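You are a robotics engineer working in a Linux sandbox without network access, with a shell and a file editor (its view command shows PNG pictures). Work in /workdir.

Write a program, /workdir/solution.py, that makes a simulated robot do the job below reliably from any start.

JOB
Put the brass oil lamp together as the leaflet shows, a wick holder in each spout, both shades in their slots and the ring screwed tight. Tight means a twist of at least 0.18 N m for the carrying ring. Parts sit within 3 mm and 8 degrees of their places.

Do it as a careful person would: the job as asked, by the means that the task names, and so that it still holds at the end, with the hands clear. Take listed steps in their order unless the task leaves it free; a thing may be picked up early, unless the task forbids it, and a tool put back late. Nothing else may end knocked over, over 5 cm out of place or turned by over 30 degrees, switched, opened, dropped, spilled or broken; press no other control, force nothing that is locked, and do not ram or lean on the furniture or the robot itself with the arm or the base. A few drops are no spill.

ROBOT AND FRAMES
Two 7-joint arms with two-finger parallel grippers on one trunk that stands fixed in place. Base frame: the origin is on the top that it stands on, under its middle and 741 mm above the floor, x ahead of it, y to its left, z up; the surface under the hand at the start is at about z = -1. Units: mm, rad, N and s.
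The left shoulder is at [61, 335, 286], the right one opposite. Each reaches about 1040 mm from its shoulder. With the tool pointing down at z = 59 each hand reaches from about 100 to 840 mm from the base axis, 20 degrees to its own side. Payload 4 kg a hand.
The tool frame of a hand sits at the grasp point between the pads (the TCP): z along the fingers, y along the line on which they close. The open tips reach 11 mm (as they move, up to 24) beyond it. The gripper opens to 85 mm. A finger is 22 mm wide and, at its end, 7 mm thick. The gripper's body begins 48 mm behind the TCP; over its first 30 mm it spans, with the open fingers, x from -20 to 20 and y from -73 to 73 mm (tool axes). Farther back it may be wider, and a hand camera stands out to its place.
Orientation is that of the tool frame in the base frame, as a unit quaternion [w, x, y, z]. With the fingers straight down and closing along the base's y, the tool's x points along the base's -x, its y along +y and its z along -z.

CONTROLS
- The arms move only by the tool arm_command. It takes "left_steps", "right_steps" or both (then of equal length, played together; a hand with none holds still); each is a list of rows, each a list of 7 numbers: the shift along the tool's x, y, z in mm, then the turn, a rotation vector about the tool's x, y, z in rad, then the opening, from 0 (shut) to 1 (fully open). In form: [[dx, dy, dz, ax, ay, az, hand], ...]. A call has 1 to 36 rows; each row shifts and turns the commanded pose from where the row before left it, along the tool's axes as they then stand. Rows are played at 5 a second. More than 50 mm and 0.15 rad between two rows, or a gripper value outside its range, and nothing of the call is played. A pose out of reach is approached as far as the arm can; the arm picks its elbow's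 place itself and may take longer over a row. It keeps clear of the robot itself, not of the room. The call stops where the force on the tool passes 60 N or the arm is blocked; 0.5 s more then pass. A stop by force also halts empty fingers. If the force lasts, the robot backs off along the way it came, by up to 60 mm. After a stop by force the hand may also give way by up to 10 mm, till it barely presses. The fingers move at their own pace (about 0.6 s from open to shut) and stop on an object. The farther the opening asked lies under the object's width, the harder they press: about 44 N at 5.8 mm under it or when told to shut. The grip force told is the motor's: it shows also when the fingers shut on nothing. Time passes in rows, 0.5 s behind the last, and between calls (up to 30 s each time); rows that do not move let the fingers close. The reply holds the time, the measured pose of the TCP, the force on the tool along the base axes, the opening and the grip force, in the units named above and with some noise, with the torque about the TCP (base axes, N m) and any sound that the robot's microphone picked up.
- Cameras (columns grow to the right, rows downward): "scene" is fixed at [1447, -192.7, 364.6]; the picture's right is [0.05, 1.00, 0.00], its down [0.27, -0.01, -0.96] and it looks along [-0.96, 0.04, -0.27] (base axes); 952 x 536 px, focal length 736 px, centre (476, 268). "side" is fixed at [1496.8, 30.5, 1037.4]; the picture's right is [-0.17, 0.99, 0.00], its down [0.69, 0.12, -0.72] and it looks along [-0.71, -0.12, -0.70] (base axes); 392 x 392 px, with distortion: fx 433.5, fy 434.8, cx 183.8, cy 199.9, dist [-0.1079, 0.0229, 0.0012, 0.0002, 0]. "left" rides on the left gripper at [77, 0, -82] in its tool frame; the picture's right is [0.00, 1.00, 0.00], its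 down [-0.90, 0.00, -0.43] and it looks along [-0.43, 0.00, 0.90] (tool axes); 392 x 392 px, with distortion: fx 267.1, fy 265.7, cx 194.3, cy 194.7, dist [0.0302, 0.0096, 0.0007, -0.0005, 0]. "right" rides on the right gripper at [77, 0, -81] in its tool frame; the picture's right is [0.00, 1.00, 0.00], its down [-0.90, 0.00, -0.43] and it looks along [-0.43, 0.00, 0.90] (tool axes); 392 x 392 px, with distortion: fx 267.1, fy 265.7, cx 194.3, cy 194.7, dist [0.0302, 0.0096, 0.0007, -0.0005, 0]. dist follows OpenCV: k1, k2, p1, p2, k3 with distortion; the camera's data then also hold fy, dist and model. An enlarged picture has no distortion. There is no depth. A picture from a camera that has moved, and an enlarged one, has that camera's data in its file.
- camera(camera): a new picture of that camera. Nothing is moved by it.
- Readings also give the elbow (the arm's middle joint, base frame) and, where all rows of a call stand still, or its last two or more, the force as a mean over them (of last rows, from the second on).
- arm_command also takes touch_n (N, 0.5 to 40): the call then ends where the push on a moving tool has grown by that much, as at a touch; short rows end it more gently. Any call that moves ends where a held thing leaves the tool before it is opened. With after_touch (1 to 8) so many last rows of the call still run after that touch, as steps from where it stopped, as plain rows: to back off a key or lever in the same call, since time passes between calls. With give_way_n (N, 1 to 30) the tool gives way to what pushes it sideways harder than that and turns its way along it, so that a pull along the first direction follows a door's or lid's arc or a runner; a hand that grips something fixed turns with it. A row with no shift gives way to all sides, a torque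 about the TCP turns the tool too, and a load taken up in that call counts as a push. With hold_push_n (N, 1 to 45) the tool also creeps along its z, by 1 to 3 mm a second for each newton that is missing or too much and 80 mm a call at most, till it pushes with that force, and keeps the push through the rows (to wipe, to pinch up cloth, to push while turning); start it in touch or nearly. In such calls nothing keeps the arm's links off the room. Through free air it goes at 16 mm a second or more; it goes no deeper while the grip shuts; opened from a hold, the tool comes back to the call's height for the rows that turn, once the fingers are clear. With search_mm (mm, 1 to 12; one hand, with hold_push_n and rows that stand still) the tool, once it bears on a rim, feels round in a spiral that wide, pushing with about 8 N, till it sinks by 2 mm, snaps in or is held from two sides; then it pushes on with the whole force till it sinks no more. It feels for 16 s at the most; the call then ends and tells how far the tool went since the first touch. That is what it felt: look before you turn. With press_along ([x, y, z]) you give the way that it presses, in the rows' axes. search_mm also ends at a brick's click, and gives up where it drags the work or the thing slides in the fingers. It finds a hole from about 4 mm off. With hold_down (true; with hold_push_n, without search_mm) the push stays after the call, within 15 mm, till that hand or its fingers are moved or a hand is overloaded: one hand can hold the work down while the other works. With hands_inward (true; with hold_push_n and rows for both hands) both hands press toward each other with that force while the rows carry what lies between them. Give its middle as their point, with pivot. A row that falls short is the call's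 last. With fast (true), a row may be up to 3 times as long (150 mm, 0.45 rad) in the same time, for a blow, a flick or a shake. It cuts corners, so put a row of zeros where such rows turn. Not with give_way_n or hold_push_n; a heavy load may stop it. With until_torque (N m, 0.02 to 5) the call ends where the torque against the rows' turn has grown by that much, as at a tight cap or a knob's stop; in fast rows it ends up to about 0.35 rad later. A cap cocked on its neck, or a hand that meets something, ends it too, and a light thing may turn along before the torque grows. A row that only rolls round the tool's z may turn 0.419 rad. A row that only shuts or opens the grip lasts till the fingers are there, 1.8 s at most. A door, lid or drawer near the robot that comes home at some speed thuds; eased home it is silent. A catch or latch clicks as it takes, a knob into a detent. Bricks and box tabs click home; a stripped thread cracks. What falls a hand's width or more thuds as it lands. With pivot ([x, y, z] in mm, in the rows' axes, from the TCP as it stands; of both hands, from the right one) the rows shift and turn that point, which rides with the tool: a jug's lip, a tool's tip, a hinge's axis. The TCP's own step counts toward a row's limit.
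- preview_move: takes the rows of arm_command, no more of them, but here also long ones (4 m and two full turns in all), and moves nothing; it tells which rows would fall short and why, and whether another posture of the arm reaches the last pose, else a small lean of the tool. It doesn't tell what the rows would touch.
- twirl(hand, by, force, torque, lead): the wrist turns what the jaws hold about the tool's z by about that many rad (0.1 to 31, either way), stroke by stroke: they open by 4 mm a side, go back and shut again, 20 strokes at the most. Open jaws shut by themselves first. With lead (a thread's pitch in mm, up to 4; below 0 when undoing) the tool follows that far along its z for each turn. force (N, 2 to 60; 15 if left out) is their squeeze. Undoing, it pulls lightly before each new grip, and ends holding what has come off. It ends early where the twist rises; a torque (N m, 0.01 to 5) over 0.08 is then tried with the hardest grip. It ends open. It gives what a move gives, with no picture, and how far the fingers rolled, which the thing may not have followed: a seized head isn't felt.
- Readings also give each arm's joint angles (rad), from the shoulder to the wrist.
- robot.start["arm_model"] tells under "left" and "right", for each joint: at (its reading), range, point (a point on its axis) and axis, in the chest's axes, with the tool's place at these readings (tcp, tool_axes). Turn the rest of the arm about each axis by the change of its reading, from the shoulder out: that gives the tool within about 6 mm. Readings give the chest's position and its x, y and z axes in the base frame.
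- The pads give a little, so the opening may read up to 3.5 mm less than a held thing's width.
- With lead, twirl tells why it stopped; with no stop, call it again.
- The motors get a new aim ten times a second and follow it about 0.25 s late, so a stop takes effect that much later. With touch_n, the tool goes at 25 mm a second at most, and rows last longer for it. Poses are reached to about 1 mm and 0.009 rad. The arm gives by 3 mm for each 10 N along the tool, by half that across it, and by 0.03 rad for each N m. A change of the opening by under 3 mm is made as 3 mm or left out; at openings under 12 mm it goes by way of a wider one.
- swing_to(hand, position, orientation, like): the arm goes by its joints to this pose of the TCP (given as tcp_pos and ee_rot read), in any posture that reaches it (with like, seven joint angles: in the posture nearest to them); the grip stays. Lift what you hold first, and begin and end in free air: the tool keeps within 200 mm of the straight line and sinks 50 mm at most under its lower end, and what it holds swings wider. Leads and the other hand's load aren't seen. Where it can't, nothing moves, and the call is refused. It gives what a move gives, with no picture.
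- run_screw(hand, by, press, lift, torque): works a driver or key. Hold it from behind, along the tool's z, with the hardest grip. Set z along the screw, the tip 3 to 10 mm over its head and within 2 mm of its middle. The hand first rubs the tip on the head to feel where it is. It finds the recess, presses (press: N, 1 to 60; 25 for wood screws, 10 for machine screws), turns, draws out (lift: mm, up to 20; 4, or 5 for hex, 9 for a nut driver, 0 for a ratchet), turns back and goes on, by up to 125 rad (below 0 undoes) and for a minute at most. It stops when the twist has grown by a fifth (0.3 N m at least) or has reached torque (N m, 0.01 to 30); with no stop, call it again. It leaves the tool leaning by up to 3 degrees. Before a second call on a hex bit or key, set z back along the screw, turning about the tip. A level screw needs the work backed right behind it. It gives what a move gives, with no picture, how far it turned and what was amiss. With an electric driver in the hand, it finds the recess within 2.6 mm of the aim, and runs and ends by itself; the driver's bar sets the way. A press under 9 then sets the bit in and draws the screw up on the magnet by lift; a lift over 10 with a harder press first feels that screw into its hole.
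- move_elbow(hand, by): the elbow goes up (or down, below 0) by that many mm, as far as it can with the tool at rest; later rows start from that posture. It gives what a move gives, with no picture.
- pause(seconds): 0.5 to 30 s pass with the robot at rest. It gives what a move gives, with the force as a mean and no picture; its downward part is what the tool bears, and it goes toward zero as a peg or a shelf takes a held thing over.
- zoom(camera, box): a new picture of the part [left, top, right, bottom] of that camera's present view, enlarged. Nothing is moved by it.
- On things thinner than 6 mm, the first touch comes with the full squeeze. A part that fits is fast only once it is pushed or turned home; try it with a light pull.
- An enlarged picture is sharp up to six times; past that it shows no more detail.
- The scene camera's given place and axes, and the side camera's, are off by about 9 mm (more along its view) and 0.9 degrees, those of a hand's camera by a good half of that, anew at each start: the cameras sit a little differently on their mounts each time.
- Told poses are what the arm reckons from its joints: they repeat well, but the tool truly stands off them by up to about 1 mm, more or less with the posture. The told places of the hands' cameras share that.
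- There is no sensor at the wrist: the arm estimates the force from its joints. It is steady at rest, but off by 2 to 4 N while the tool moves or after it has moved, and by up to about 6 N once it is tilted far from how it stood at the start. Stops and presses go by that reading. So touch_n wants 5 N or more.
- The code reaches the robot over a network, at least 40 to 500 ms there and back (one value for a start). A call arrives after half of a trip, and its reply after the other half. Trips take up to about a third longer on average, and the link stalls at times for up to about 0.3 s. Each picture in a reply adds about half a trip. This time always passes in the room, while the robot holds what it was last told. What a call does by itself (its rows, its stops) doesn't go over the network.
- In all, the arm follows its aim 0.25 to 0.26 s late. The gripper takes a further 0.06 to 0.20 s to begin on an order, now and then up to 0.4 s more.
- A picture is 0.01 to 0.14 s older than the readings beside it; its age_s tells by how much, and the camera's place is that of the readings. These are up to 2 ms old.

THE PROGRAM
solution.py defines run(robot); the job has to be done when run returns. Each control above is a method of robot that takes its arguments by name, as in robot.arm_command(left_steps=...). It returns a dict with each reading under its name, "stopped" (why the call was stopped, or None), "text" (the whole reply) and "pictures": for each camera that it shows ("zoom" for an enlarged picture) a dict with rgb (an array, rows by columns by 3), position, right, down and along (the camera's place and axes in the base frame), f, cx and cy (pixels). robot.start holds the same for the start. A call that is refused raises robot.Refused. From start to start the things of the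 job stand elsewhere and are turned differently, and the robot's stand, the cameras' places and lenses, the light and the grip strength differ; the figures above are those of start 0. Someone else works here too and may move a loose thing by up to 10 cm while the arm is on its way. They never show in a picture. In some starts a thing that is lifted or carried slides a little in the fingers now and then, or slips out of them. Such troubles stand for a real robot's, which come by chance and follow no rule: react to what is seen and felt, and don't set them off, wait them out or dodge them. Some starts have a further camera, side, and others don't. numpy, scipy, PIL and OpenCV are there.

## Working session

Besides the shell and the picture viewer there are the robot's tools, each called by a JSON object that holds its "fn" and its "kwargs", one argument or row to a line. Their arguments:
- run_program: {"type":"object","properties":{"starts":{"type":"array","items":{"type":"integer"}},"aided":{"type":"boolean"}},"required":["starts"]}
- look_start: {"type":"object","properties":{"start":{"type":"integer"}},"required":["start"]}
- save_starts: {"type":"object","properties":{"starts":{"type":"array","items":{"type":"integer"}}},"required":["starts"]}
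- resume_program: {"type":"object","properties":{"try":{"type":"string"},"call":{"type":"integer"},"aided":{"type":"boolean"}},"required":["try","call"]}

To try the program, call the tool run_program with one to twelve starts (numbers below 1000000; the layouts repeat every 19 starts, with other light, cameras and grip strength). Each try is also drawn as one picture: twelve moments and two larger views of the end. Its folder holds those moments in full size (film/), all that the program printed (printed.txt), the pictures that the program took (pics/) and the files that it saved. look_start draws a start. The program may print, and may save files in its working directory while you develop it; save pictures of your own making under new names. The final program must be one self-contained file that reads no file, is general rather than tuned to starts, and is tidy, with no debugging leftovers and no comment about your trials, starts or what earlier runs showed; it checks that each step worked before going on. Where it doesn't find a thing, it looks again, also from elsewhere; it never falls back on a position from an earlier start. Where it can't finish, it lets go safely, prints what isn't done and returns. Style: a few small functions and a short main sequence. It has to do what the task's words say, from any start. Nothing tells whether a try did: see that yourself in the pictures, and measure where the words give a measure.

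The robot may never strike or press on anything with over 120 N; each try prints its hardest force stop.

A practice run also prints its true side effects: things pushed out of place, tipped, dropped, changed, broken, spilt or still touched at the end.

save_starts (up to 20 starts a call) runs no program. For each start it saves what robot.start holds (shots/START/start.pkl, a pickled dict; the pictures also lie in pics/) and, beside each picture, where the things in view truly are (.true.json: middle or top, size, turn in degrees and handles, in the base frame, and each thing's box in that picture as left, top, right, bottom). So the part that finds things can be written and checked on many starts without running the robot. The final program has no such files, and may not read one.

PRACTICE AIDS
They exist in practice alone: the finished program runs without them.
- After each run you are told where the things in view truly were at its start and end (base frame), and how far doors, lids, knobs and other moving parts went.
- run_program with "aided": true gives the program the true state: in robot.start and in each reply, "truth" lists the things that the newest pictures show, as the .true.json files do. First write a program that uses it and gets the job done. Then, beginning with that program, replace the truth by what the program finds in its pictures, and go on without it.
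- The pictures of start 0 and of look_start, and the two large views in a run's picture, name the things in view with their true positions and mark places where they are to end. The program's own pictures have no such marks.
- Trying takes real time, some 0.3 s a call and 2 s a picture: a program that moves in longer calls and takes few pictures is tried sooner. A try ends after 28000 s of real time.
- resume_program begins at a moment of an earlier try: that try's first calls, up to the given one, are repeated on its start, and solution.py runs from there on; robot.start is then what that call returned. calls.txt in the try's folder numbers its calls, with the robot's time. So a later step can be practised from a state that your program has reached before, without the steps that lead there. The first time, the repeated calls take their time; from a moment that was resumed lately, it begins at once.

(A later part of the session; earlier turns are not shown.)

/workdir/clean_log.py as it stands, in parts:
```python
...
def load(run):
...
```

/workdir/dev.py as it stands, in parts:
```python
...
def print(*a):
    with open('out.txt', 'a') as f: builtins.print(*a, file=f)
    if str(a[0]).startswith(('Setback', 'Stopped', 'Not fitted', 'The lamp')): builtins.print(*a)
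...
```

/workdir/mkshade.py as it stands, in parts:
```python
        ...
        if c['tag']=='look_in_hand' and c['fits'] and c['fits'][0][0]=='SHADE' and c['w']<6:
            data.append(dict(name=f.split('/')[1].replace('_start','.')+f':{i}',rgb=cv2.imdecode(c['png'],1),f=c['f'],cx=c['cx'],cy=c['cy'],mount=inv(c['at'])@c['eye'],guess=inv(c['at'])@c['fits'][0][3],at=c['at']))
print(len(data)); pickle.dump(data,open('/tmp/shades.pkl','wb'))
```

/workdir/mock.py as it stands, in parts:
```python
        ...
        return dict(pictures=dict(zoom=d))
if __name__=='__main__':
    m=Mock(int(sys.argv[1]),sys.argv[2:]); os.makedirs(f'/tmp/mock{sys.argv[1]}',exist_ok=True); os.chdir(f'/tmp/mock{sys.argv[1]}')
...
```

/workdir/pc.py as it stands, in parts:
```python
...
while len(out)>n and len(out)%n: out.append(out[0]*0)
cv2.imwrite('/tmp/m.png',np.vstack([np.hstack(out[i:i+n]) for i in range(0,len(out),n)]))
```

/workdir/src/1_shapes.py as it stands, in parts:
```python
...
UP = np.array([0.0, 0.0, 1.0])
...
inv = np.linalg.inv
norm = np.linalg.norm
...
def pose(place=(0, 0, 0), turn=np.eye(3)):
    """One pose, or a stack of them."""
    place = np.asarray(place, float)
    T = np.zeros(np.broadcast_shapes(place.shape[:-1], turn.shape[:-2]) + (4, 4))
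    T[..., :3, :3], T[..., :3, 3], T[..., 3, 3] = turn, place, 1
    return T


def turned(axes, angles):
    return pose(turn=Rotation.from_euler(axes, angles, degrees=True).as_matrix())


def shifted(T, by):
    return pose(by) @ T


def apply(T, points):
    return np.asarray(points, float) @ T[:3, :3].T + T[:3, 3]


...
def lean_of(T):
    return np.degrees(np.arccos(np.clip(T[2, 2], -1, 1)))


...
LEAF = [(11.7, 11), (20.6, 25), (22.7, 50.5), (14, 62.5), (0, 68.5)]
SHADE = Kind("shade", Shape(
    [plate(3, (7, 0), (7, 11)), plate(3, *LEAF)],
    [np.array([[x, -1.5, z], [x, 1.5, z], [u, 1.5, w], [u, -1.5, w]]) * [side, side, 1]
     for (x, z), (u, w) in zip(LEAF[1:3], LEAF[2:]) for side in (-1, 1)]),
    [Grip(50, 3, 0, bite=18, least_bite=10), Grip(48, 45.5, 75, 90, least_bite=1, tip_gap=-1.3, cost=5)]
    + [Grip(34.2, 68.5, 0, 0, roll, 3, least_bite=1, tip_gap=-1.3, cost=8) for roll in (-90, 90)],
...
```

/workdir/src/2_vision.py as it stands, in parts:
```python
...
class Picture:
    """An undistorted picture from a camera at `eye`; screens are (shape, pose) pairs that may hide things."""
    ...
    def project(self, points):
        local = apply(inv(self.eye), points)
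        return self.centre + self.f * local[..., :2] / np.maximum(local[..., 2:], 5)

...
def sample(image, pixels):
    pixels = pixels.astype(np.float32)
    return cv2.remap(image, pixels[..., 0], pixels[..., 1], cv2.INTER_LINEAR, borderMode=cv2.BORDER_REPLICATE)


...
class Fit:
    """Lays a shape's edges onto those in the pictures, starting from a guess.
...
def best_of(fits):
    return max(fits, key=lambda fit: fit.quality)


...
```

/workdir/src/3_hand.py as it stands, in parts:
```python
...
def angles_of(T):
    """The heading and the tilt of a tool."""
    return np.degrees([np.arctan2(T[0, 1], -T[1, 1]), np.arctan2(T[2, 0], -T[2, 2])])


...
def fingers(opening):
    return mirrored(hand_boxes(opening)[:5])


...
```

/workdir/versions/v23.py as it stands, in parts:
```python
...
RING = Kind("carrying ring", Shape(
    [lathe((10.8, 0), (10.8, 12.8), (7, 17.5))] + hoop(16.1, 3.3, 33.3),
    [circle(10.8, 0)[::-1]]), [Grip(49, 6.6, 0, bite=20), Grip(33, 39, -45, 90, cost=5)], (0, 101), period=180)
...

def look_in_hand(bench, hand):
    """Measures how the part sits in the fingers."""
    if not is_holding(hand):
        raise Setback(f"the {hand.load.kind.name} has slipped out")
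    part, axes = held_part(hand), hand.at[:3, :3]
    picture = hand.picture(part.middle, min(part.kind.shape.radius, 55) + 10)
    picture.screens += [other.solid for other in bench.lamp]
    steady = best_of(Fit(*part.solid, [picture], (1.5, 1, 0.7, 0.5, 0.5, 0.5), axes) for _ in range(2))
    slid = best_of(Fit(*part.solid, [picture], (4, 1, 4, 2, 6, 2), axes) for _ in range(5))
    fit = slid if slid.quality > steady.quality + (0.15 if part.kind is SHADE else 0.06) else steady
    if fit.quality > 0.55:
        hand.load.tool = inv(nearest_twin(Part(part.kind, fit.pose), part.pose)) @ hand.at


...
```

```bash
cd /workdir && cat > sh1.py <<'E'
import warnings; warnings.simplefilter('ignore')
from clean_log import *
D=pickle.load(open('/tmp/shades.pkl','rb'))
def pic(d): return Picture(d,d['mount'],[(fingers(3),pose())])
def draw(d,Ts=(),W=80,H=330):
    p=pic(d); c=p.project(apply(d['guess'],[20,0,55])); s=1.0*520/p.f
    A=np.array([[s,0,W/2-s*c[0]],[0,s,H*.5-s*c[1]]]); im=cv2.warpAffine(np.ascontiguousarray(d['rgb'][...,::-1]),A,(W,H),flags=cv2.INTER_CUBIC)
    for k,T in enumerate(Ts):
        for x,z in LEAF[1:]+[(7,0),(-14,62.5)]:
            u=p.project(apply(T,[x,0,z]))@A[:,:2].T+A[:,2]; o=(14,-24)[k]
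            cv2.line(im,(int(u[0]+o),int(round(u[1]))),(int(u[0]+o+10),int(round(u[1]))),((0,0,255),(0,255,0))[k],1)
    cv2.putText(im,d['name'],(1,10),0,.33,(0,255,0)); return im
def mont(ims,n=16):
    while len(ims)>n and len(ims)%n: ims.append(ims[0]*0)
    cv2.imwrite('/tmp/m.png',np.vstack([np.hstack(ims[i:i+n]) for i in range(0,len(ims),n)]))
if __name__=='__main__':
    mont([draw(d,[d['guess']]) for d in D[10:42]])
E
python sh1.py
```

```text
(no output)
```

View /tmp/m.png

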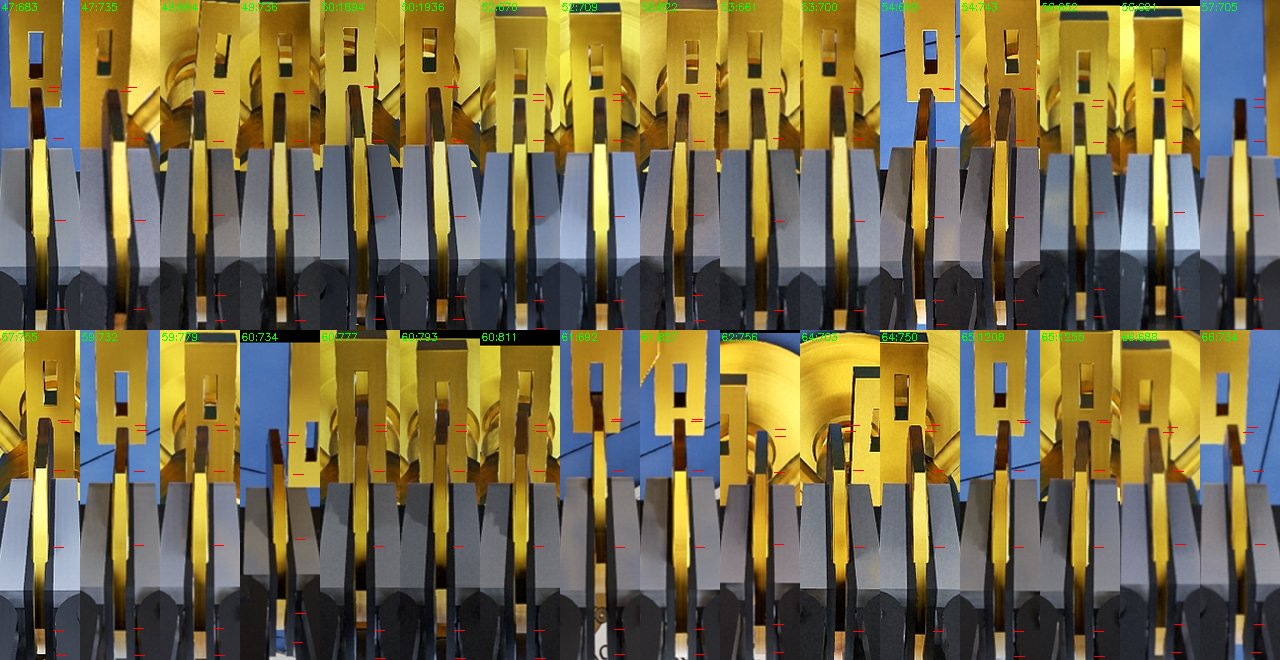

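```bash
cd /workdir && cat > sh2.py <<'E'
from sh1 import *
S=np.arange(0,27,3); ims=[]
for d in D[:42]:
    p=pic(d)
    fits=[Fit(SHADE.shape,shifted(d['guess'],s*UP),[p],(1,1,1.2,.5,.5,.5)) for s in S]
    q=np.array([f.quality for f in fits]); b=fits[q.argmax()]
    print(d['name'].ljust(8),(q*100).astype(int),np.round(apply(b.pose-d['guess'],[0,0,0]),1))
E
timeout 570 python sh2.py
```

```text
120:717  [63 84 86 91 82 68 66 72 74] [ 0.2 -0.2  7.7]
120:756  [82 83 74 74 80 82 86 89 92] [ 0.8 -0.1 24.7]
42:709   [74 68 73 82 79 60 61 67 46] [-1.4 -0.1  8.7]
42:772   [82 85 83 62 71 63 59 61 69] [-0.7  0.   3. ]
43:691   [86 87 85 78 82 62 59 66 70] [-0.8 -0.2  2.4]
43:733   [79 80 84 76 52 56 54 53 48] [-1.7 -0.1  3.6]
45:689   [81 84 77 59 66 69 59 69 63] [-0.6  0.2  1.2]
45:733   [85 85 78 74 76 67 69 68 69] [-0.7 -0.1  0.7]
46:683   [76 76 61 61 56 56 51 46 48] [-1.9  0.3  1.5]
46:736   [89 79 72 64 64 68 79 83 84] [ 0.7 -0.1 -0.3]
47:683   [87 90 71 70 69 75 71 75 78] [-1.2  0.5  2.3]
47:735   [87 79 59 62 64 59 66 57 62] [-0.3 -0.2 -0.8]
49:694   [81 80 65 64 66 58 68 70 75] [ 0.7 -0.4 -1. ]
49:736   [76 76 85 62 68 69 75 74 72] [-1.9 -0.2  3.7]
50:1894  [89 91 90 71 68 54 65 71 73] [-0.8 -0.2  2.8]
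50:1936  [83 82 84 65 63 54 71 68 68] [-2.  -0.1  3.6]
52:670   [85 83 77 79 78 77 70 75 79] [-0.9 -0.1 -0.3]
52:709   [85 86 85 75 77 83 83 85 75] [-1.6 -0.1  2.7]
58:822   [85 80 67 70 54 65 68 68 58] [ 0.2 -0.7 -0.6]
53:661   [88 85 72 68 69 76 71 72 70] [-0.1  0.2 -0.3]
53:700   [89 84 79 80 74 67 63 72 64] [ 0.7 -0.1 -0.5]
54:699   [87 88 84 74 72 64 58 59 62] [-0.6  0.1  0.7]
54:743   [86 85 85 68 74 62 60 59 55] [-0.   0.2 -0.1]
56:652   [79 75 81 66 72 70 71 74 75] [-2.1  0.   4.1]
56:691   [80 83 80 75 75 63 76 78 76] [-0.5 -0.2  2.6]
57:705   [84 84 76 56 60 53 55 61 54] [-1.6 -0.   4.1]
57:755   [82 80 87 70 73 66 64 63 64] [-1.1 -0.1  4. ]
59:732   [91 75 77 72 68 71 70 70 74] [-0.4 -0.1 -0.4]
59:779   [82 78 68 69 71 59 61 63 62] [ 0.3 -0.  -0.9]
60:734   [78 78 85 82 89 57 57 40 48] [-2.4 -0.1  9.8]
60:777   [65 65 90 90 91 72 77 81 73] [-0.1 -0.1 11.1]
60:793   [59 63 83 91 84 70 71 88 80] [-0.7 -0.2 10.1]
60:811   [68 86 80 76 74 83 81 76 76] [1.4 0.  5.4]
61:692   [66 58 67 76 76 79 81 87 88] [-2.  -0.3 21.3]
61:827   [82 80 66 67 65 68 70 74 68] [ 0.8 -0.1 -1.3]
62:756   [88 89 87 79 62 67 71 70 71] [-0.7  0.1  0.6]
64:703   [83 83 82 70 73 64 63 65 68] [ 0.8 -0.2 -0.4]
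64:750   [86 83 72 76 70 68 64 68 68] [ 0.4 -0.2 -0.5]
65:1208  [82 83 68 70 61 65 64 62 57] [-0.8 -0.2  1.3]
65:1255  [89 81 73 71 59 66 73 70 63] [ 0.2 -0.1 -1.1]
66:688   [90 83 85 65 66 44 46 60 44] [ 0.3 -0.4 -0.9]
66:734   [79 73 76 81 45 62 47 41 45] [-2.9 -0.3  8. ]
```

```bash
cd /workdir && cat > sh3.py <<'E'
from sh1 import *
CORNERS=np.array([[x,0,z] for x,z in (LEAF[1],LEAF[2],LEAF[4],(-14,62.5))])
def measure(d,sat=1.0,prior=.1,full=False):
    p=pic(d); T=d['guess']
    if apply(inv(T),p.eye[:3,3])[0]<0: T=T@turned('z',180)
    sh=np.mgrid[-4:4.1:.25,0:1,-4:30:.25].reshape(3,-1).T
    gy=norm(np.gradient(cv2.GaussianBlur(p.tones,(0,0),2),axis=0),axis=2)
    px=p.project(apply(T,CORNERS)[None]+sh[:,None])
    g=sample(gy,px); sc=np.sqrt(g).sum(1)-prior*sh[:,0]**2*.3
    i=sc.argmax(); far=abs(sh[:,2]-sh[i,2])>4
    return sh[i],sc[i],sc[far].max(),sh[far][sc[far].argmax()],g[i]
if __name__=='__main__':
  for d in D:
    s,a,b,s2,g=measure(d)
    if abs(s[2])>2.5 or a-b<.35: print(d['name'].ljust(12),s[::2],round(a,2),round(b,2),s2[::2],g.round(2))
  M=np.array([measure(d)[0] for d in D]); print(np.percentile(M,[5,25,50,75,95],axis=0).T)
E
timeout 570 python sh3.py
```

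```text
120:717      [1.75 4.75] 5.11 3.52 [-1.5  9. ] [0.96 2.21 1.58 2.19]
42:709       [1.5 5.5] 4.13 3.04 [-1.75  9.75] [0.85 2.12 1.53 0.34]
60:734       [0.25 3.75] 4.81 3.2 [-2.  8.] [1.8  1.04 2.35 0.85]
60:777       [1.25 8.5 ] 3.94 3.73 [ 0.25 19.  ] [0.24 0.81 2.18 1.25]
60:793       [0.5  9.75] 3.68 3.17 [-1.5  21.25] [0.42 0.85 2.38 0.33]
60:811       [0.  6.5] 4.04 3.44 [-1.   16.25] [0.09 0.76 2.51 1.64]
61:692       [-0.5  17.25] 4.8 3.25 [ 3. 10.] [1.53 1.72 1.93 0.76]
66:734       [-0.5  3. ] 4.73 3.03 [-2.75  7.5 ] [1.43 1.81 2.22 0.49]
012.0:91     [ 1.25 -3.  ] 5.29 3.65 [-1.25  1.25] [1.14 2.26 1.46 2.44]
013.19:86    [ 1.5  -3.25] 4.66 4.01 [-1.    1.75] [1.67 2.1  2.09 0.29]
013.19:119   [ 0. -1.] 2.52 2.5 [ 0.75 17.5 ] [0.81 0.41 0.28 0.2 ]
013.3:84     [ 0.25 -0.75] 3.91 3.6 [-0.25  5.75] [1.19 1.37 2.04 0.05]
015.4:312    [ 0.25 -0.25] 3.15 2.85 [-4.    7.25] [1.99 0.03 1.   0.31]
015.5:91     [ 0.5  21.25] 3.52 3.38 [ 3.75 12.75] [2.13 0.85 0.13 0.62]
016.34:89    [ 0.5 17.5] 4.28 3.9 [ 2.75 13.25] [1.6  2.37 0.13 1.27]
016.37:96    [0.5 4.5] 4.59 3.5 [ 0.   13.75] [0.39 1.95 1.83 1.49]
018.18:121   [ 0.75 13.  ] 3.36 3.09 [2.5  8.75] [1.97 0.4  0.62 0.3 ]
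018.18:172   [-2.   12.25] 3.4 3.02 [ 3.25 29.75] [2.13 0.2  0.03 2.08]
018.18:174   [-3.  13.5] 3.22 3.2 [2.75 8.25] [1.78 0.46 0.06 1.49]
018.18:176   [-2.  10.5] 3.61 3.0 [ 2.75 29.5 ] [2.58 0.5  0.03 1.53]
018.18:192   [-0.25  1.25] 2.87 2.73 [ 2.25 -4.  ] [1.54 0.48 0.05 0.49]
018.26:110   [ 1.75 28.25] 3.08 2.47 [ 3.75 23.  ] [0.21 1.04 0.62 0.82]
019.38:97    [0.5  2.75] 4.87 3.38 [-2.  7.] [1.26 1.75 1.26 1.73]
019.39:110   [0.25 3.5 ] 5.34 3.39 [-2.25  7.75] [1.65 1.91 1.98 1.61]
019.39:115   [-0.25  5.5 ] 3.24 2.77 [-0.25 25.5 ] [0.45 0.67 0.72 0.83]
019.40:100   [ 0.25 15.5 ] 4.09 2.77 [-2.5  19.75] [0.8  1.57 1.95 0.3 ]
019.40:102   [ 2.25 16.25] 3.13 2.84 [-1.5  24.75] [0.91 1.57 0.43 0.17]
020.2:318    [0.25 8.25] 4.12 3.41 [-1.25 17.  ] [0.54 2.31 2.02 0.2 ]
020.2:323    [-0.25  4.75] 5.44 3.32 [ 4. -2.] [1.27 2.15 2.14 1.91]
020.29:135   [-0.25  3.  ] 4.53 3.22 [ 4.   -1.25] [1.09 0.73 2.29 1.25]
020.8:257    [-0.25  5.75] 5.51 3.56 [-2.25 10.  ] [1.92 2.25 2.47 1.11]
020.8:259    [-2.    4.25] 5.35 3.77 [ 1.5 -3. ] [1.93 2.24 2.26 1.17]
021.10:202   [ 1.5  19.75] 2.74 2.53 [-0.25 24.  ] [1.29 0.04 0.56 0.5 ]
021.17:172   [0.   3.75] 5.16 3.39 [1.75 9.75] [0.86 2.16 2.44 1.44]
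021.5:135    [0.25 3.25] 5.07 3.23 [-0.5   9.25] [1.07 1.11 2.11 2.33]
[[-0.6625  0.      0.25    0.5     1.25  ]
 [ 0.      0.      0.      0.      0.    ]
 [-1.5    -0.75   -0.25    0.25   12.7375]]
```

```bash
cd /workdir && cat > sh4.py <<'E'
from sh3 import *
names='120:717 42:709 60:777 60:811 61:692 013.19:119 015.4:312 015.5:91 016.34:89 018.18:121 018.18:172 018.26:110 019.39:115 019.40:100 019.40:102 021.10:202'.split()
ims=[]
for d in D:
    if d['name'] in names:
        T=d['guess']
        if apply(inv(T),d['mount'][:3,3])[0]<0: T=T@turned('z',180)
        print(d['name'],T[:3,3].round(1),round(lean_of(T)),angles_of(d['at']).round()); d['guess']=T
        ims.append(draw(d,[T,shifted(T,measure(d)[0])],H=420))
mont(ims)
E
python sh4.py
```

```text
120:717 [ 0. -0. 57.] 180 [145.  -0.]
42:709 [ 0. -0. 57.] 180 [22.  0.]
60:777 [ 0. -0. 57.] 180 [71. -0.]
60:811 [ 0. -0. 57.] 180 [70.  0.]
61:692 [ 0. -0. 57.] 180 [23.  0.]
013.19:119 [-0.8  1.3 57.5] 180 [-33.   0.]
015.4:312 [-12.3   1.1  50.2] 177 [25.  3.]
015.5:91 [ 4.9  2.  57.1] 175 [26. -5.]
016.34:89 [ 0.3  0.3 56.8] 180 [-38.  -0.]
018.18:121 [-1.  -0.3 56.3] 180 [-69.   0.]
018.18:172 [-0.6  0.2 56.4] 180 [111.  -0.]
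018.26:110 [-0.1 -0.2 57.5] 180 [114.   0.]
019.39:115 [-0.6  1.2 56.4] 180 [-91.   0.]
019.40:100 [-0.7 -0.2 57.2] 180 [28.  0.]
019.40:102 [-3.4  0.2 56.7] 179 [30.  1.]
021.10:202 [25.  -0.2 49.7] 150 [ 84. -30.]
```

View /tmp/m.png

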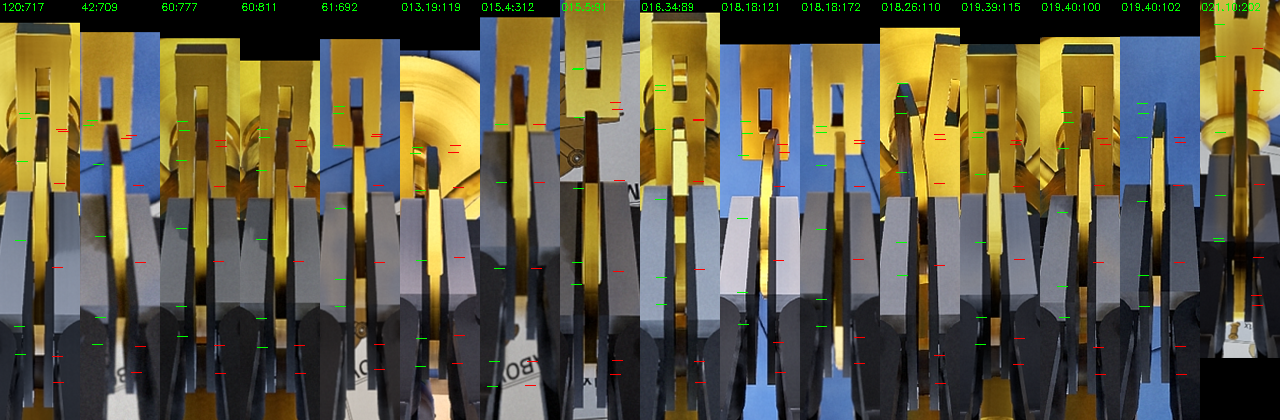

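```bash
cd /workdir && for x in 016_start34:89 018_start26:110 015_start5:91 018_start18:121; do r=${x%:*}; n=${x#*:}; echo "--- $x"; grep -n -B14 -A9 "in hand moved.* pic $n " runs/$r/out.txt | sed 's/ q \[.*\] / /; s/Mz.*q \[[^]]*\]//' | grep -v -E "follow|preview" | cut -c1-190 | cut -d- -f2- | tail -n +2; done 2>&1 | head -90
```

```text
--- 016_start34:89
== shade [193.67  79.33   4.38] [141.34   0.67  -0.48] cpu 88 call 640
   plans 70
   plan shade fit 5 right take [-38.66   0.67] leave [-37.66   0.  ] w 3 [ 0.   -0.   56.54]
#649 t930.0 take r [196.2  76.9 105.8] [ -38.28    0.8  -179.79] w 16.0 F [0.2, -0.8, -0.6] 
#651 t932.9 take r [195.2  77.2  61. ] [ -38.28    1.06 -179.4 ] w 16.0 F [-0.5, -0.3, 0.4] 
#652 t934.2 stay r [195.3  77.2  61.2] [ -38.28    1.06 -179.4 ] w 2.7 F [-0.8, -0.7, 0.7] 
#653 t936.3 take r [195.9  75.8 136. ] [ -38.28    0.84 -179.68] w 2.7 F [0.4, 0.2, -2.6] 
   took [194.95  77.89   4.42] [-38.19   0.95   0.43]  pic 88 q [0.68 0.79 0.75 0.38 0.53 0.43 0.5 ]
0.25  0.22 -8.16] [ 1.26 -6.4  -0.04]  pic 89 q [0.73 0.66 0.9  0.84 0.83 0.84 0.91]
   seat [ 483.52 -198.    133.38] [-37.59   0.     0.  ] moved [-0.03  0.57] 0.1  pic 90 q [0.98 0.98 0.98 0.98 0.97]
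#664 t948.4 settle r [ 484.1 -195.2  205.8] [-37.58  -6.17 178.95] w 3.1 F [-0.2, -0.2, 11.5] 
#665 t949.3 settle r [ 484.9 -195.9  205.1] [-37.48  -6.53 179.31] w 3.1 F [-1.0, 0.3, 19.2] 
#666 t950.3 settle r [ 485.1 -196.6  204.8] [-37.75  -7.19 179.55] w 2.7 F [3.2, -0.6, 26.4] 
#667 t951.2 settle r [ 485.9 -197.5  203.1] [-37.88  -7.69 179.85] w 3.1 F [4.1, -3.8, 32.5] 
#668 t953.5 lower r [ 482.5 -197.7  180.5] [-37.71  -6.49 179.43] w 2.7 F [4.2, -2.1, 17.0] 
   home True [ 0.1  -0.78 -1.41]
#669 t955.1 stay r [ 482.3 -197.8  180.3] [-37.7   -6.53 179.32] w 16.0 F [-0.1, -0.3, 1.2] 
#671 t957.2 let_go r [ 473.1 -193.3  245. ] [-37.56  -6.24 178.73] w 16.0 F [0.1, -0.5, -1.5] 
--- 018_start26:110
#799 t1306.0 take r [241.1 130.3 104.9] [138.08  -0.17 168.02] w 16.4 F [0.6, 0.1, 0.1] 
#801 t1309.5 take r [244.6 134.9  60.9] [138.7   -0.1  168.02] w 16.4 F [0.8, 0.6, 2.0] 
#802 t1310.9 stay r [245.3 135.   61.2] [138.59  -0.5  168.28] w 2.8 F [-0.6, 1.4, 1.5] 
#804 t1313.2 take r [241.8 130.3 101.6] [138.59  -0.5  168.28] w 3.2 F [1.1, 0.7, -2.0] 
   INJECT shade
#805 t1314.9 stay r [241.2 130.6 101.7] [138.7   -0.1  168.02] w 8.0 F [0.6, 0.3, -1.7] 
#806 t1316.2 stay r [241.2 130.6 101.6] [138.7   -0.1  168.02] w 8.0 F [0.6, 0.2, -1.7] 
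#807 t1317.6 stay r [241.1 130.7 102.2] [138.7   -0.1  168.02] w 3.6 F [0.3, 0.0, 0.3] 
   took [252.62 143.84   4.88] [138.44  -0.34 -11.86] err [-0.9   0.44  0.4 ] true yaw 138.0 tilt 12 pic 109 q [0.85 0.51 0.79 0.36 0.35 0.92 0.85]
0.47  0.37] [ 0.49  0.11 -0.25] err [ 4.03  1.07 29.81] true yaw 114.0 tilt 8 pic 110 q [0.78 0.77 0.82 0.71 0.66 0.79 0.81]
   seat [513.98 -49.75 133.48] [-73.41   0.     0.  ] moved [8.86 3.51] 7.3 err [ 0.53  0.25 -0.52] true yaw -74.0 tilt 0 pic 111 q [0.98 0.98 0.98 0.98 0.98]
#818 t1330.6 settle r [513.5 -49.9 208.5] [106.58   0.09 179.93] w 3.6 F [-1.3, -2.8, 0.1] 
#819 t1331.8 settle r [515.9 -49.7 208.5] [106.58  -0.05 179.75] w 3.2 F [-1.2, -0.6, 0.2] 
#820 t1332.9 settle r [514.6 -50.9 208.4] [106.67  -0.11 179.66] w 3.6 F [-0.2, -0.9, -0.7] 
#821 t1334.0 settle r [514.4 -50.1 208.3] [106.58   0.05 179.68] w 3.6 F [-0.3, -2.0, 0.0] 
#822 t1336.0 lower r [514.6 -50.  198.8] [106.58  -0.14 179.82] w 3.2 F [-1.6, -0.4, 2.0] 
#823 t1338.3 lower r [514.7 -49.4 189.7] [106.67   0.02 179.84] w 3.6 F [-3.5, -1.4, 2.5] 
   home True [-0.21  0.58 -1.63]
#824 t1340.7 stay r [513.9 -49.6 189.5] [106.67  -0.04 179.75] w 16.0 F [-0.7, -0.2, -0.5] Mz 0.15 heard: thud
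--- 015_start5:91
   tight True
#490 t739.0 stay r [ 354.2 -409.2  254. ] [-17.14  -0.02 179.89] w 20.0 F [-0.2, 1.2, 0.3] 
#492 t740.9 let_go r [ 354.5 -409.3  329.2] [-17.25  -0.13 179.9 ] w 20.0 F [0.4, 1.2, -0.6] 
== shade [178.29  78.4    5.31] [-49.83   0.05   0.87] cpu 78 call 492
   plans 20
#496 t746.6 set_out r [179.6  72.3 136.5] [ -49.81    5.05 -179.19] w 16.0 F [-0.4, 1.5, 0.5] 
   plan shade fit 6 right take [-49.84  -5.05] leave [26.24 -5.  ] w 3 [ 4.36 -0.   56.35]
#499 t748.4 take r [179.7  75.  105.9] [-50.83   4.46 179.78] w 16.0 F [0.4, 0.4, 1.0] 
#501 t750.9 take r [179.5  77.   62.3] [ -50.8     4.6  -179.39] w 16.0 F [0.8, 0.5, 1.4] 
#502 t752.1 stay r [179.4  78.4  62.7] [ -50.8     4.6  -179.39] w 2.9 F [1.3, 0.0, 1.7] 
#503 t754.1 take r [181.3  72.5 136.1] [-51.24   4.62 179.82] w 2.9 F [-1.8, -0.9, -0.6] 
   took [178.53  77.33   5.34] [-50.96  -0.41   0.18] err [1.29 0.45 0.59] true yaw 129.0 tilt 0 pic 90 q [0.98 0.98 0.98 0.72 0.48 0.66 0.98]
#505 t759.9 travel r [ 278.4 -446.   215.2] [  26.4     4.82 -179.46] w 2.9 F [-0.2, 0.0, -0.2] 
0.23 -1.42 -0.56] [ 0.31  0.13 -0.52] err [ 2.23 -0.15  0.68] true yaw -154.0 tilt 1 pic 91 q [0.74 0.77 0.92 0.79 0.86 0.71 0.59]
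   seat [ 288.95 -441.19  134.28] [26.01  0.    0.  ] moved [-0.28  0.7 ] 0.2 err [ 0.66 -0.62 -0.72] true yaw -154.0 tilt 0 pic 92 q [1. 1. 1. 1. 1.]
#509 t762.1 settle r [ 289.3 -440.6  208.2] [  25.8     5.03 -179.91] w 2.9 F [-0.1, 1.0, 0.0] 
#510 t763.9 lower r [ 289.9 -440.6  198.4] [  25.91    4.67 -179.87] w 2.9 F [2.2, 2.8, 0.8] 
#511 t765.5 lower r [ 289.9 -441.   192.5] [  25.9     4.7  -179.98] w 2.9 F [0.8, 2.1, 2.2] 
   home True [ 1.16 -0.03  1.45]
#512 t766.5 stay r [ 288.8 -440.9  191.6] [  25.92    5.23 -179.74] w 16.0 F [0.8, -1.0, -0.7] 
#514 t768.6 let_go r [ 294.  -438.2  266. ] [  25.92    5.23 -179.74] w 16.0 F [-1.0, -0.7, 0.5] 
   sits shade True [1.17 0.34 0.46] [-0.32 -1.67 -0.12] err [ 0.95 -0.19 -0.47] true yaw -154.0 tilt 0 pic 93 q [0.88 0.87 0.95 0.95]
== shade [224.35  22.39   5.32] [-49.68   0.14   1.14] cpu 81 call 515
--- 018_start18:121
#880 t1307.7 take l [215.2  52.5 103.3] [ -22.28   -0.22 -168.02] w 15.7 F [-1.0, -1.9, -0.9] 
#882 t1311.0 take l [218.1  56.9  58. ] [ -22.69   -0.63 -167.93] w 15.7 F [-0.2, -1.6, -0.4] 
#883 t1312.5 stay l [218.3  56.8  58.3] [ -22.81   -0.75 -168.02] w 2.9 F [-0.2, -1.2, -0.5] 
#885 t1314.5 take l [215.1  51.4 100.7] [ -22.69   -0.67 -168.15] w 3.2 F [0.3, -0.7, -2.9] 
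   INJECT shade
#886 t1316.0 stay l [215.2  51.7  99.8] [ -22.7    -0.76 -168.02] w 7.9 F [0.4, -0.8, -2.4] 
#887 t1317.2 stay l [215.2  51.7  99.8] [ -22.7    -0.76 -168.02] w 7.9 F [0.4, -0.8, -2.4] 
#888 t1318.4 stay l [215.2  51.8  99.6] [ -22.7    -0.76 -168.02] w 3.2 F [0.4, -0.8, -2.6] 
   took [222.7   67.92   3.31] [-22.47  -0.51  12.02] err [-0.3   0.45 -0.19] true yaw 158.0 tilt 12 pic 120 q [0.8  0.73 0.69 0.76 0.6  0.81 0.81 0.39 0.4  0.37 0.33 0.32 0.92 0.95]
2.35  1.36 -0.89] [ 0.22 -0.26  0.15] err [ 1.15 -4.45 30.26] true yaw 110.0 tilt 12 pic 121 q [0.6  0.67 0.78 0.77 0.54 0.64 0.78]
   seat [ 351.29 -138.94  132.18] [-69.28   0.     0.  ] moved [0.16 0.48] 0.6 err [-0.23  0.72  0.18] true yaw 111.0 tilt 0 pic 122 q [0.96 0.96 0.96 0.96 0.96]
#897 t1328.5 settle l [ 351.5 -138.7  218.5] [-69.38  -0.8  179.85] w 3.2 F [-1.8, -1.7, -1.6] Mz 0.04 stopped in row 2 (left hand): the force on the tool changed by as much as was asked
   !! advance the left hand did not get through
Setback: the left hand did not get through.
   in hand moved [ 0.16 -0.08 -0.18] [0.1  0.37 0.1 ] err [ 8.69 -9.52 27.15] true yaw 134.0 tilt 26 pic 123 q [0.86 0.78 0.77 0.8  0.83 0.84 0.81]
#905 t1336.8 put_down l [366.9   2.8  74.9] [-45.02  -1.05 179.57] w 2.9 F [3.8, -5.0, 15.1] 
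#906 t1340.0 lower l [364.1   6.8  55.2] [-45.03  -0.24 179.73] w 2.9 F [-1.4, -1.2, 0.3] Mz 0.08 stopped in row 12 (left hand): the force on the tool changed by as much as was asked; th
```

```bash
cd /workdir && python - <<'E'
import re
s=open('mkshade.py').read()
s=s.replace("guess=inv(c['at'])@c['fits'][0][3],at=c['at'])","guess=inv(c['at'])@c['fits'][0][3],at=c['at'],truth=c['truth'],fits=c['fits'])")
open('mkshade.py','w').write(s)
E
python mkshade.py >/dev/null; cat > sh5.py <<'E'
from sh1 import *
CORNERS=np.array([[x,0,z] for x,z in (LEAF[1],LEAF[2],LEAF[4],(-14,62.5))])
def measure(d,blur=2,px=.03,pz=.01):
    p=pic(d); T=d['guess']
    if apply(inv(T),p.eye[:3,3])[0]<0: T=T@turned('z',180)
    sh=np.mgrid[-4:4.1:.25,0:1,-25:25:.25].reshape(3,-1).T
    gy=norm(np.gradient(cv2.GaussianBlur(p.tones,(0,0),blur),axis=0),axis=2)
    g=sample(gy,p.project(apply(T,CORNERS+sh[:,None])*[1,0,1])); sc=np.sqrt(g).sum(1)-px*sh[:,0]**2-pz*abs(sh[:,2])
    i=sc.argmax(); far=abs(sh[:,2]-sh[i,2])>4
    return T@pose(sh[i]),sc[i],sc[i]-sc[far].max()
if __name__=='__main__':
  E=[]
  for d in D:
    if not d.get('truth'): continue
    m=34.25*UP; ts=[apply(inv(d['at']),t['centre']) for t in d['truth'] if t['name']=='lamp shade']
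    if not ts: continue
    t=min(ts,key=lambda t:norm(t-apply(d['guess'],m)))
    T,sc,mg=measure(d); F=d['fits']; old=inv(d['at'])@max(F[:2],key=lambda f:f[2])[1]
    T2=best_of(Fit(SHADE.shape,T,[pic(d)],(1.5,1,.7,.5,.5,.5)) for _ in range(2)).pose
    e=np.array([apply(X,m)-t for X in (d['guess'],old,T,T2)]); E.append(e)
    if abs(e[2]).max()>2.2 or abs(e[0]).max()>3: print(d['name'].ljust(11),e[0].round(1),e[2].round(1),e[3].round(1),round(sc,2),round(mg,2))
  E=np.array(E); print(len(E))
  for k,n in enumerate(('guess','old','corner','corner+fit')): print(n,'median',np.median(E[:,k],0).round(2),'abs 50/80/90',np.percentile(abs(E[:,k]),[50,80,90],axis=0).T.round(2).tolist())
E
timeout 570 python sh5.py
```

```text
013.19:86   [-0.1  0.   3.4] [ 1.4 -0.   0.1] [ 1.2 -0.1 -0. ] 4.62 0.62
015.4:312   [-8.8 -0.6 -6.7] [-9.6  0.1 14.3] [-9.8  0.1 14.5] 2.99 0.04
015.4:314   [-8.2 -0.2 -6.6] [-8.5  0.5 13.7] [-8.5 -0.1 13.9] 2.99 0.06
015.5:91    [ 2.1  2.5 -0.3] [ 2.   2.5 -1. ] [ 2.1  1.  -1.1] 5.21 1.48
018.18:121  [  7.1  -0.9 -29.3] [  8.3  -0.9 -17.1] [  8.5   0.1 -17.3] 3.4 0.36
018.18:123  [ 12.9   0.8 -26.9] [ 15.8   0.8 -12.3] [ 16.    0.6 -12.9] 2.18 0.01
018.18:172  [ 19.9   0.6 -17.1] [17.9  0.5 -5.1] [17.8  0.5 -4.8] 3.52 0.48
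018.18:174  [ 19.3   0.8 -15.8] [16.3  0.7 -2.3] [15.9  0.4 -2. ] 3.24 0.14
018.18:176  [ 19.    0.7 -13.4] [17.   0.6 -2.9] [16.9  0.4 -2.7] 3.75 0.93
018.18:178  [ 22.2  -0.3 -11. ] [ 21.2  -0.3 -13.3] [ 20.8  -0.3 -12.9] 3.23 0.79
018.18:192  [ 17.4  -0.7 -18. ] [ 18.6  -0.7 -19.8] [ 19.   -0.4 -20. ] 3.96 0.77
018.26:110  [ -1.2   4.4 -30.2] [ -1.8   4.5 -12. ] [ -2.    4.2 -12.2] 2.4 0.03
020.2:318   [ 1.2 -0.4 -7.4] [ 1.  -0.3  1.3] [1.2 0.2 1.1] 3.89 0.41
020.2:323   [ 1.6  0.2 -4.5] [1.3 0.2 0.2] [ 1.5 -0.   0.2] 5.4 2.08
020.8:257   [ 1.4  0.6 -5.4] [ 1.6  0.6 -0.4] [ 1.4  0.4 -0.3] 5.48 1.97
020.8:259   [ 3.6  1.  -5.6] [ 1.5  1.  -1.4] [ 1.4  1.  -1.1] 5.33 1.56
021.17:172  [ 1.3  0.4 -4.8] [ 1.3  0.3 -1. ] [ 1.6  0.6 -1.5] 5.12 1.86
021.5:135   [ 1.1  1.3 -3.8] [ 1.3  1.3 -0.5] [ 1.4  1.1 -0.6] 5.09 1.95
85
guess median [ 0.64  0.13 -0.27] abs 50/80/90 [[0.67, 1.36, 5.69], [0.49, 0.89, 1.28], [0.69, 2.68, 7.14]]
old median [ 0.86  0.15 -0.55] abs 50/80/90 [[0.93, 1.87, 4.32], [0.37, 0.75, 1.0], [0.82, 2.71, 7.17]]
corner median [ 0.98  0.14 -0.55] abs 50/80/90 [[1.13, 1.66, 5.85], [0.49, 0.88, 1.27], [0.57, 1.36, 2.63]]
corner+fit median [ 1.01  0.12 -0.56] abs 50/80/90 [[1.07, 1.66, 5.97], [0.36, 0.66, 1.05], [0.68, 1.38, 2.44]]
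```

```bash
cd /workdir && cat > ih2.py <<'E'
import warnings; warnings.simplefilter('ignore')
from clean_log import *
import v23
out=[]
for f in sorted(glob.glob('runs/01[3-9]*/log.pkl')+glob.glob('runs/02*/log.pkl')):
    for i,c in enumerate(pickle.load(open(f,'rb'))):
        if c['tag']=='look_in_hand' and c['fits'] and c['fits'][0][0] not in('SHADE',None) and c['truth']:
            k=getattr(v23,c['fits'][0][0]); m=k.shape.bounds[0,4:6].mean()*UP; g=c['fits'][0][3]
            ts=[t for t in c['truth'] if k.name in t['name']]
            if not ts: continue
            t=min(ts,key=lambda t:norm(apply(g,m)-t['centre']))
            F=c['fits']; a=max(F[:2],key=lambda f:f[2]); b=max(F[2:],key=lambda f:f[2]); ch=b if b[2]>a[2]+.06 else a
            e0=apply(g,m)-t['centre']; e1=apply(ch[1],m)-t['centre']
            name=f.split('/')[1].replace('_start','.')+f':{i}'
            out.append((name,c['fits'][0][0],e0,e1,dict(c,true=t)))
            if norm(e0)>3.5 or norm(e1)>3: print(name,k.name[:6],e0.round(1),e1.round(1),round(a[2],2),round(b[2],2),t['tilt'])
print(len(out)); pickle.dump(out,open('/tmp/inhand.pkl','wb'))
E
timeout 570 python ih2.py
```

```text
013.13:79 carryi [-2.8  0.  -2. ] [-1.3 -0.8 -1.8] 0.76 0.81 3
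013.19:75 collar [ 1.1 -0.1  1.3] [ 1.3 -0.6  2.9] 0.81 0.85 0
013.6:43 font [-2.4 -4.3  2.7] [-0.2 -1.1  0.4] 0.94 0.95 0
015.15:46 font [-0.5 -0.   3.7] [-0.7  0.   0.1] 0.95 0.95 2
015.17:103 wick h [ 0.1 -0.1 -3.6] [0.1 0.5 0.7] 0.78 0.9 1
015.18:41 font [-0.3 -1.4  3.4] [-0.4  0.1 -0. ] 0.94 0.94 3
015.4:302 carryi [-1.6 -1.8 -3.9] [-0.9 -0.9 -3.2] 0.87 0.9 1
020.16:146 vase [ 0.4 -0.6  0.9] [ 0.9 -0.2  3.4] 0.56 0.6 28
020.16:148 vase [ 1.9 -1.1  0.4] [-3.6  2.  -1.2] 0.52 0.61 51
020.16:150 vase [-3.6  1.8 -0.7] [-3.5  1.2  1.1] 0.66 0.67 63
020.2:271 collar [-0.7  1.3 -4.3] [0.2 0.8 0.6] 0.72 0.92 1
020.44:91 collar [0.2 0.4 0.6] [0.4 1.1 2.8] 0.76 0.88 0
020.8:175 collar [-0.6 -0.5 -9.3] [ 0.8 -0.4  0.6] 0.48 0.73 3
021.1:77 wick h [ 0.4  0.6 -0.6] [ 0.1 -1.   3.2] 0.38 0.48 0
021.10:74 shade  [ 0.3  0.8 -0.7] [0.1 0.6 4.3] 0.85 0.93 0
021.17:106 spool [ 2.3 -1.   3.9] [ 0.5 -0.4  1.1] 0.79 0.8 0
021.4:34 vase [ 1.7 -4.2 -0.2] [ 0.1 -1.4  0.9] 0.93 0.95 0
021.5:111 spool [ 1.7 -0.2  5.8] [ 1.3 -0.5  1.1] 0.68 0.84 1
719
```

```bash
cd /workdir && cat > ih3.py <<'E'
import warnings; warnings.simplefilter('ignore')
from clean_log import *
import v23
O=pickle.load(open('/tmp/inhand.pkl','rb')); part=int(sys.argv[1])
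def P(c): return Picture(dict(c,rgb=cv2.imdecode(c['png'],1)),c['eye'],[(fingers(c['w']),c['at'])])
if part==0:
  for name,kn,e0,e1,c in O[::2]:
    k=getattr(v23,kn); m=k.shape.bounds[0,4:6].mean()*UP; F=c['fits']; g=F[0][3]; p=P(c)
    best=max(max(f[2] for f in F[:2])+.06,max(f[2] for f in F[2:]))
    for d in (7,14):
        f=Fit(k.shape,shifted(g,-d*UP),[p],(4,1,4,2,6,2),c['at'][:3,:3]); e=apply(f.pose,m)-c['true']['centre']
        if f.quality>max(best,.55) and norm(e)>2.5: print(name,kn,d,round(f.quality,2),round(best,2),e.round(1),e1.round(1),flush=True)
else:
  for name,kn,e0,e1,c in [o for o in O if o[1]=='RING' and o[4]['w']<12][::2]:
    k=RING; m=k.shape.bounds[0,4:6].mean()*UP; g=shifted(c['fits'][0][3],14*UP); p=P(c); ax=c['at'][:3,:3]
    st=best_of(Fit(k.shape,g,[p],(1.5,1,.7,.5,.5,.5),ax) for _ in range(2)); r=[]
    for ds in ((0,0,0,0,0),(0,0,0,7,14)):
        f=best_of(Fit(k.shape,shifted(g,-d*UP),[p],(4,1,4,2,6,2),ax) for d in ds); r+=[round(f.quality,2),(apply(f.pose,m)-c['true']['centre']).round(1)]
    print('S',name,round(st.quality,2),*r,flush=True)
E
(timeout 560 python ih3.py 0 > /tmp/a.txt &  timeout 560 python ih3.py 1 > /tmp/b.txt; wait); cat /tmp/a.txt /tmp/b.txt
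```

```text
021.12:134 RING 7 0.88 0.88 [ 0.4 -1.4 -2.9] [-0.1 -0.5 -1.1]
S 013.1:138 0.68 0.78 [0.1 3.1 4.5] 0.88 [-0.2  0.9  0.2]
S 013.13:81 0.77 0.75 [1.9 1.1 2.4] 0.87 [ 0.  -0.7 -2.2]
S 013.2:86 0.68 0.72 [3.1 1.2 3.9] 0.89 [ 0.2 -0.4 -1.3]
S 013.7:86 0.67 0.78 [ 2.1 -3.6 15.6] 0.87 [ 0.8 -1.2 -1.4]
S 013.9:107 0.71 0.73 [ 1.  -1.7  3.7] 0.92 [-0.8  0.2 -1.2]
S 015.12:134 0.77 0.68 [3.3 3.  8.7] 0.92 [-0.7 -0.6 -1.3]
S 015.15:144 0.76 0.77 [-0.3 -0.9 11.9] 0.87 [ 1.2 -2.   2. ]
S 015.18:87 0.64 0.68 [-1.7  6.8 14.7] 0.86 [-0.5  0.3 -0.5]
S 015.5:88 0.73 0.78 [2.7 1.1 2.7] 0.86 [ 0.6 -0.   0.4]
S 018.14:88 0.75 0.66 [-3.6  6.1 13. ] 0.89 [ 0.3  0.6 -0.4]
S 018.20:167 0.76 0.75 [0.  2.1 3.9] 0.84 [-0.1  1.1  0.8]
S 018.34:85 0.77 0.81 [ 2.6 -3.4 15.9] 0.86 [ 0.4 -1.1 -1.2]
S 020.101:250 0.71 0.77 [ 2.8 -0.9 14. ] 0.9 [ 0.8  0.3 -0.6]
S 020.2:309 0.79 0.68 [ 4.8 -2.5  9.8] 0.9 [ 0.4 -0.5 -1. ]
S 020.3:107 0.7 0.86 [-0.4  1.6  3.1] 0.86 [-0.5 -0.3 -0.3]
S 020.48:124 0.64 0.71 [-0.   5.4  9.2] 0.84 [-0.6 -0.2 -1.4]
S 020.8:183 0.72 0.71 [2.9 1.5 5. ] 0.88 [1.8 0.6 1.1]
S 021.10:140 0.59 0.68 [0.2 4.4 6.8] 0.83 [-0.   1.2  0.2]
S 021.13:84 0.76 0.65 [3.8 1.7 6.7] 0.85 [ 0.3 -1.3 -0.4]
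S 021.16:171 0.74 0.66 [ 5.1  2.7 10.6] 0.86 [1.3 1.1 1.4]
S 021.19:94 0.71 0.77 [ 2.3 -1.2 14.3] 0.89 [ 0.2 -0.8  0.1]
S 021.5:126 0.72 0.8 [2.5 0.7 5. ] 0.84 [ 1.6 -0.1  3. ]
```

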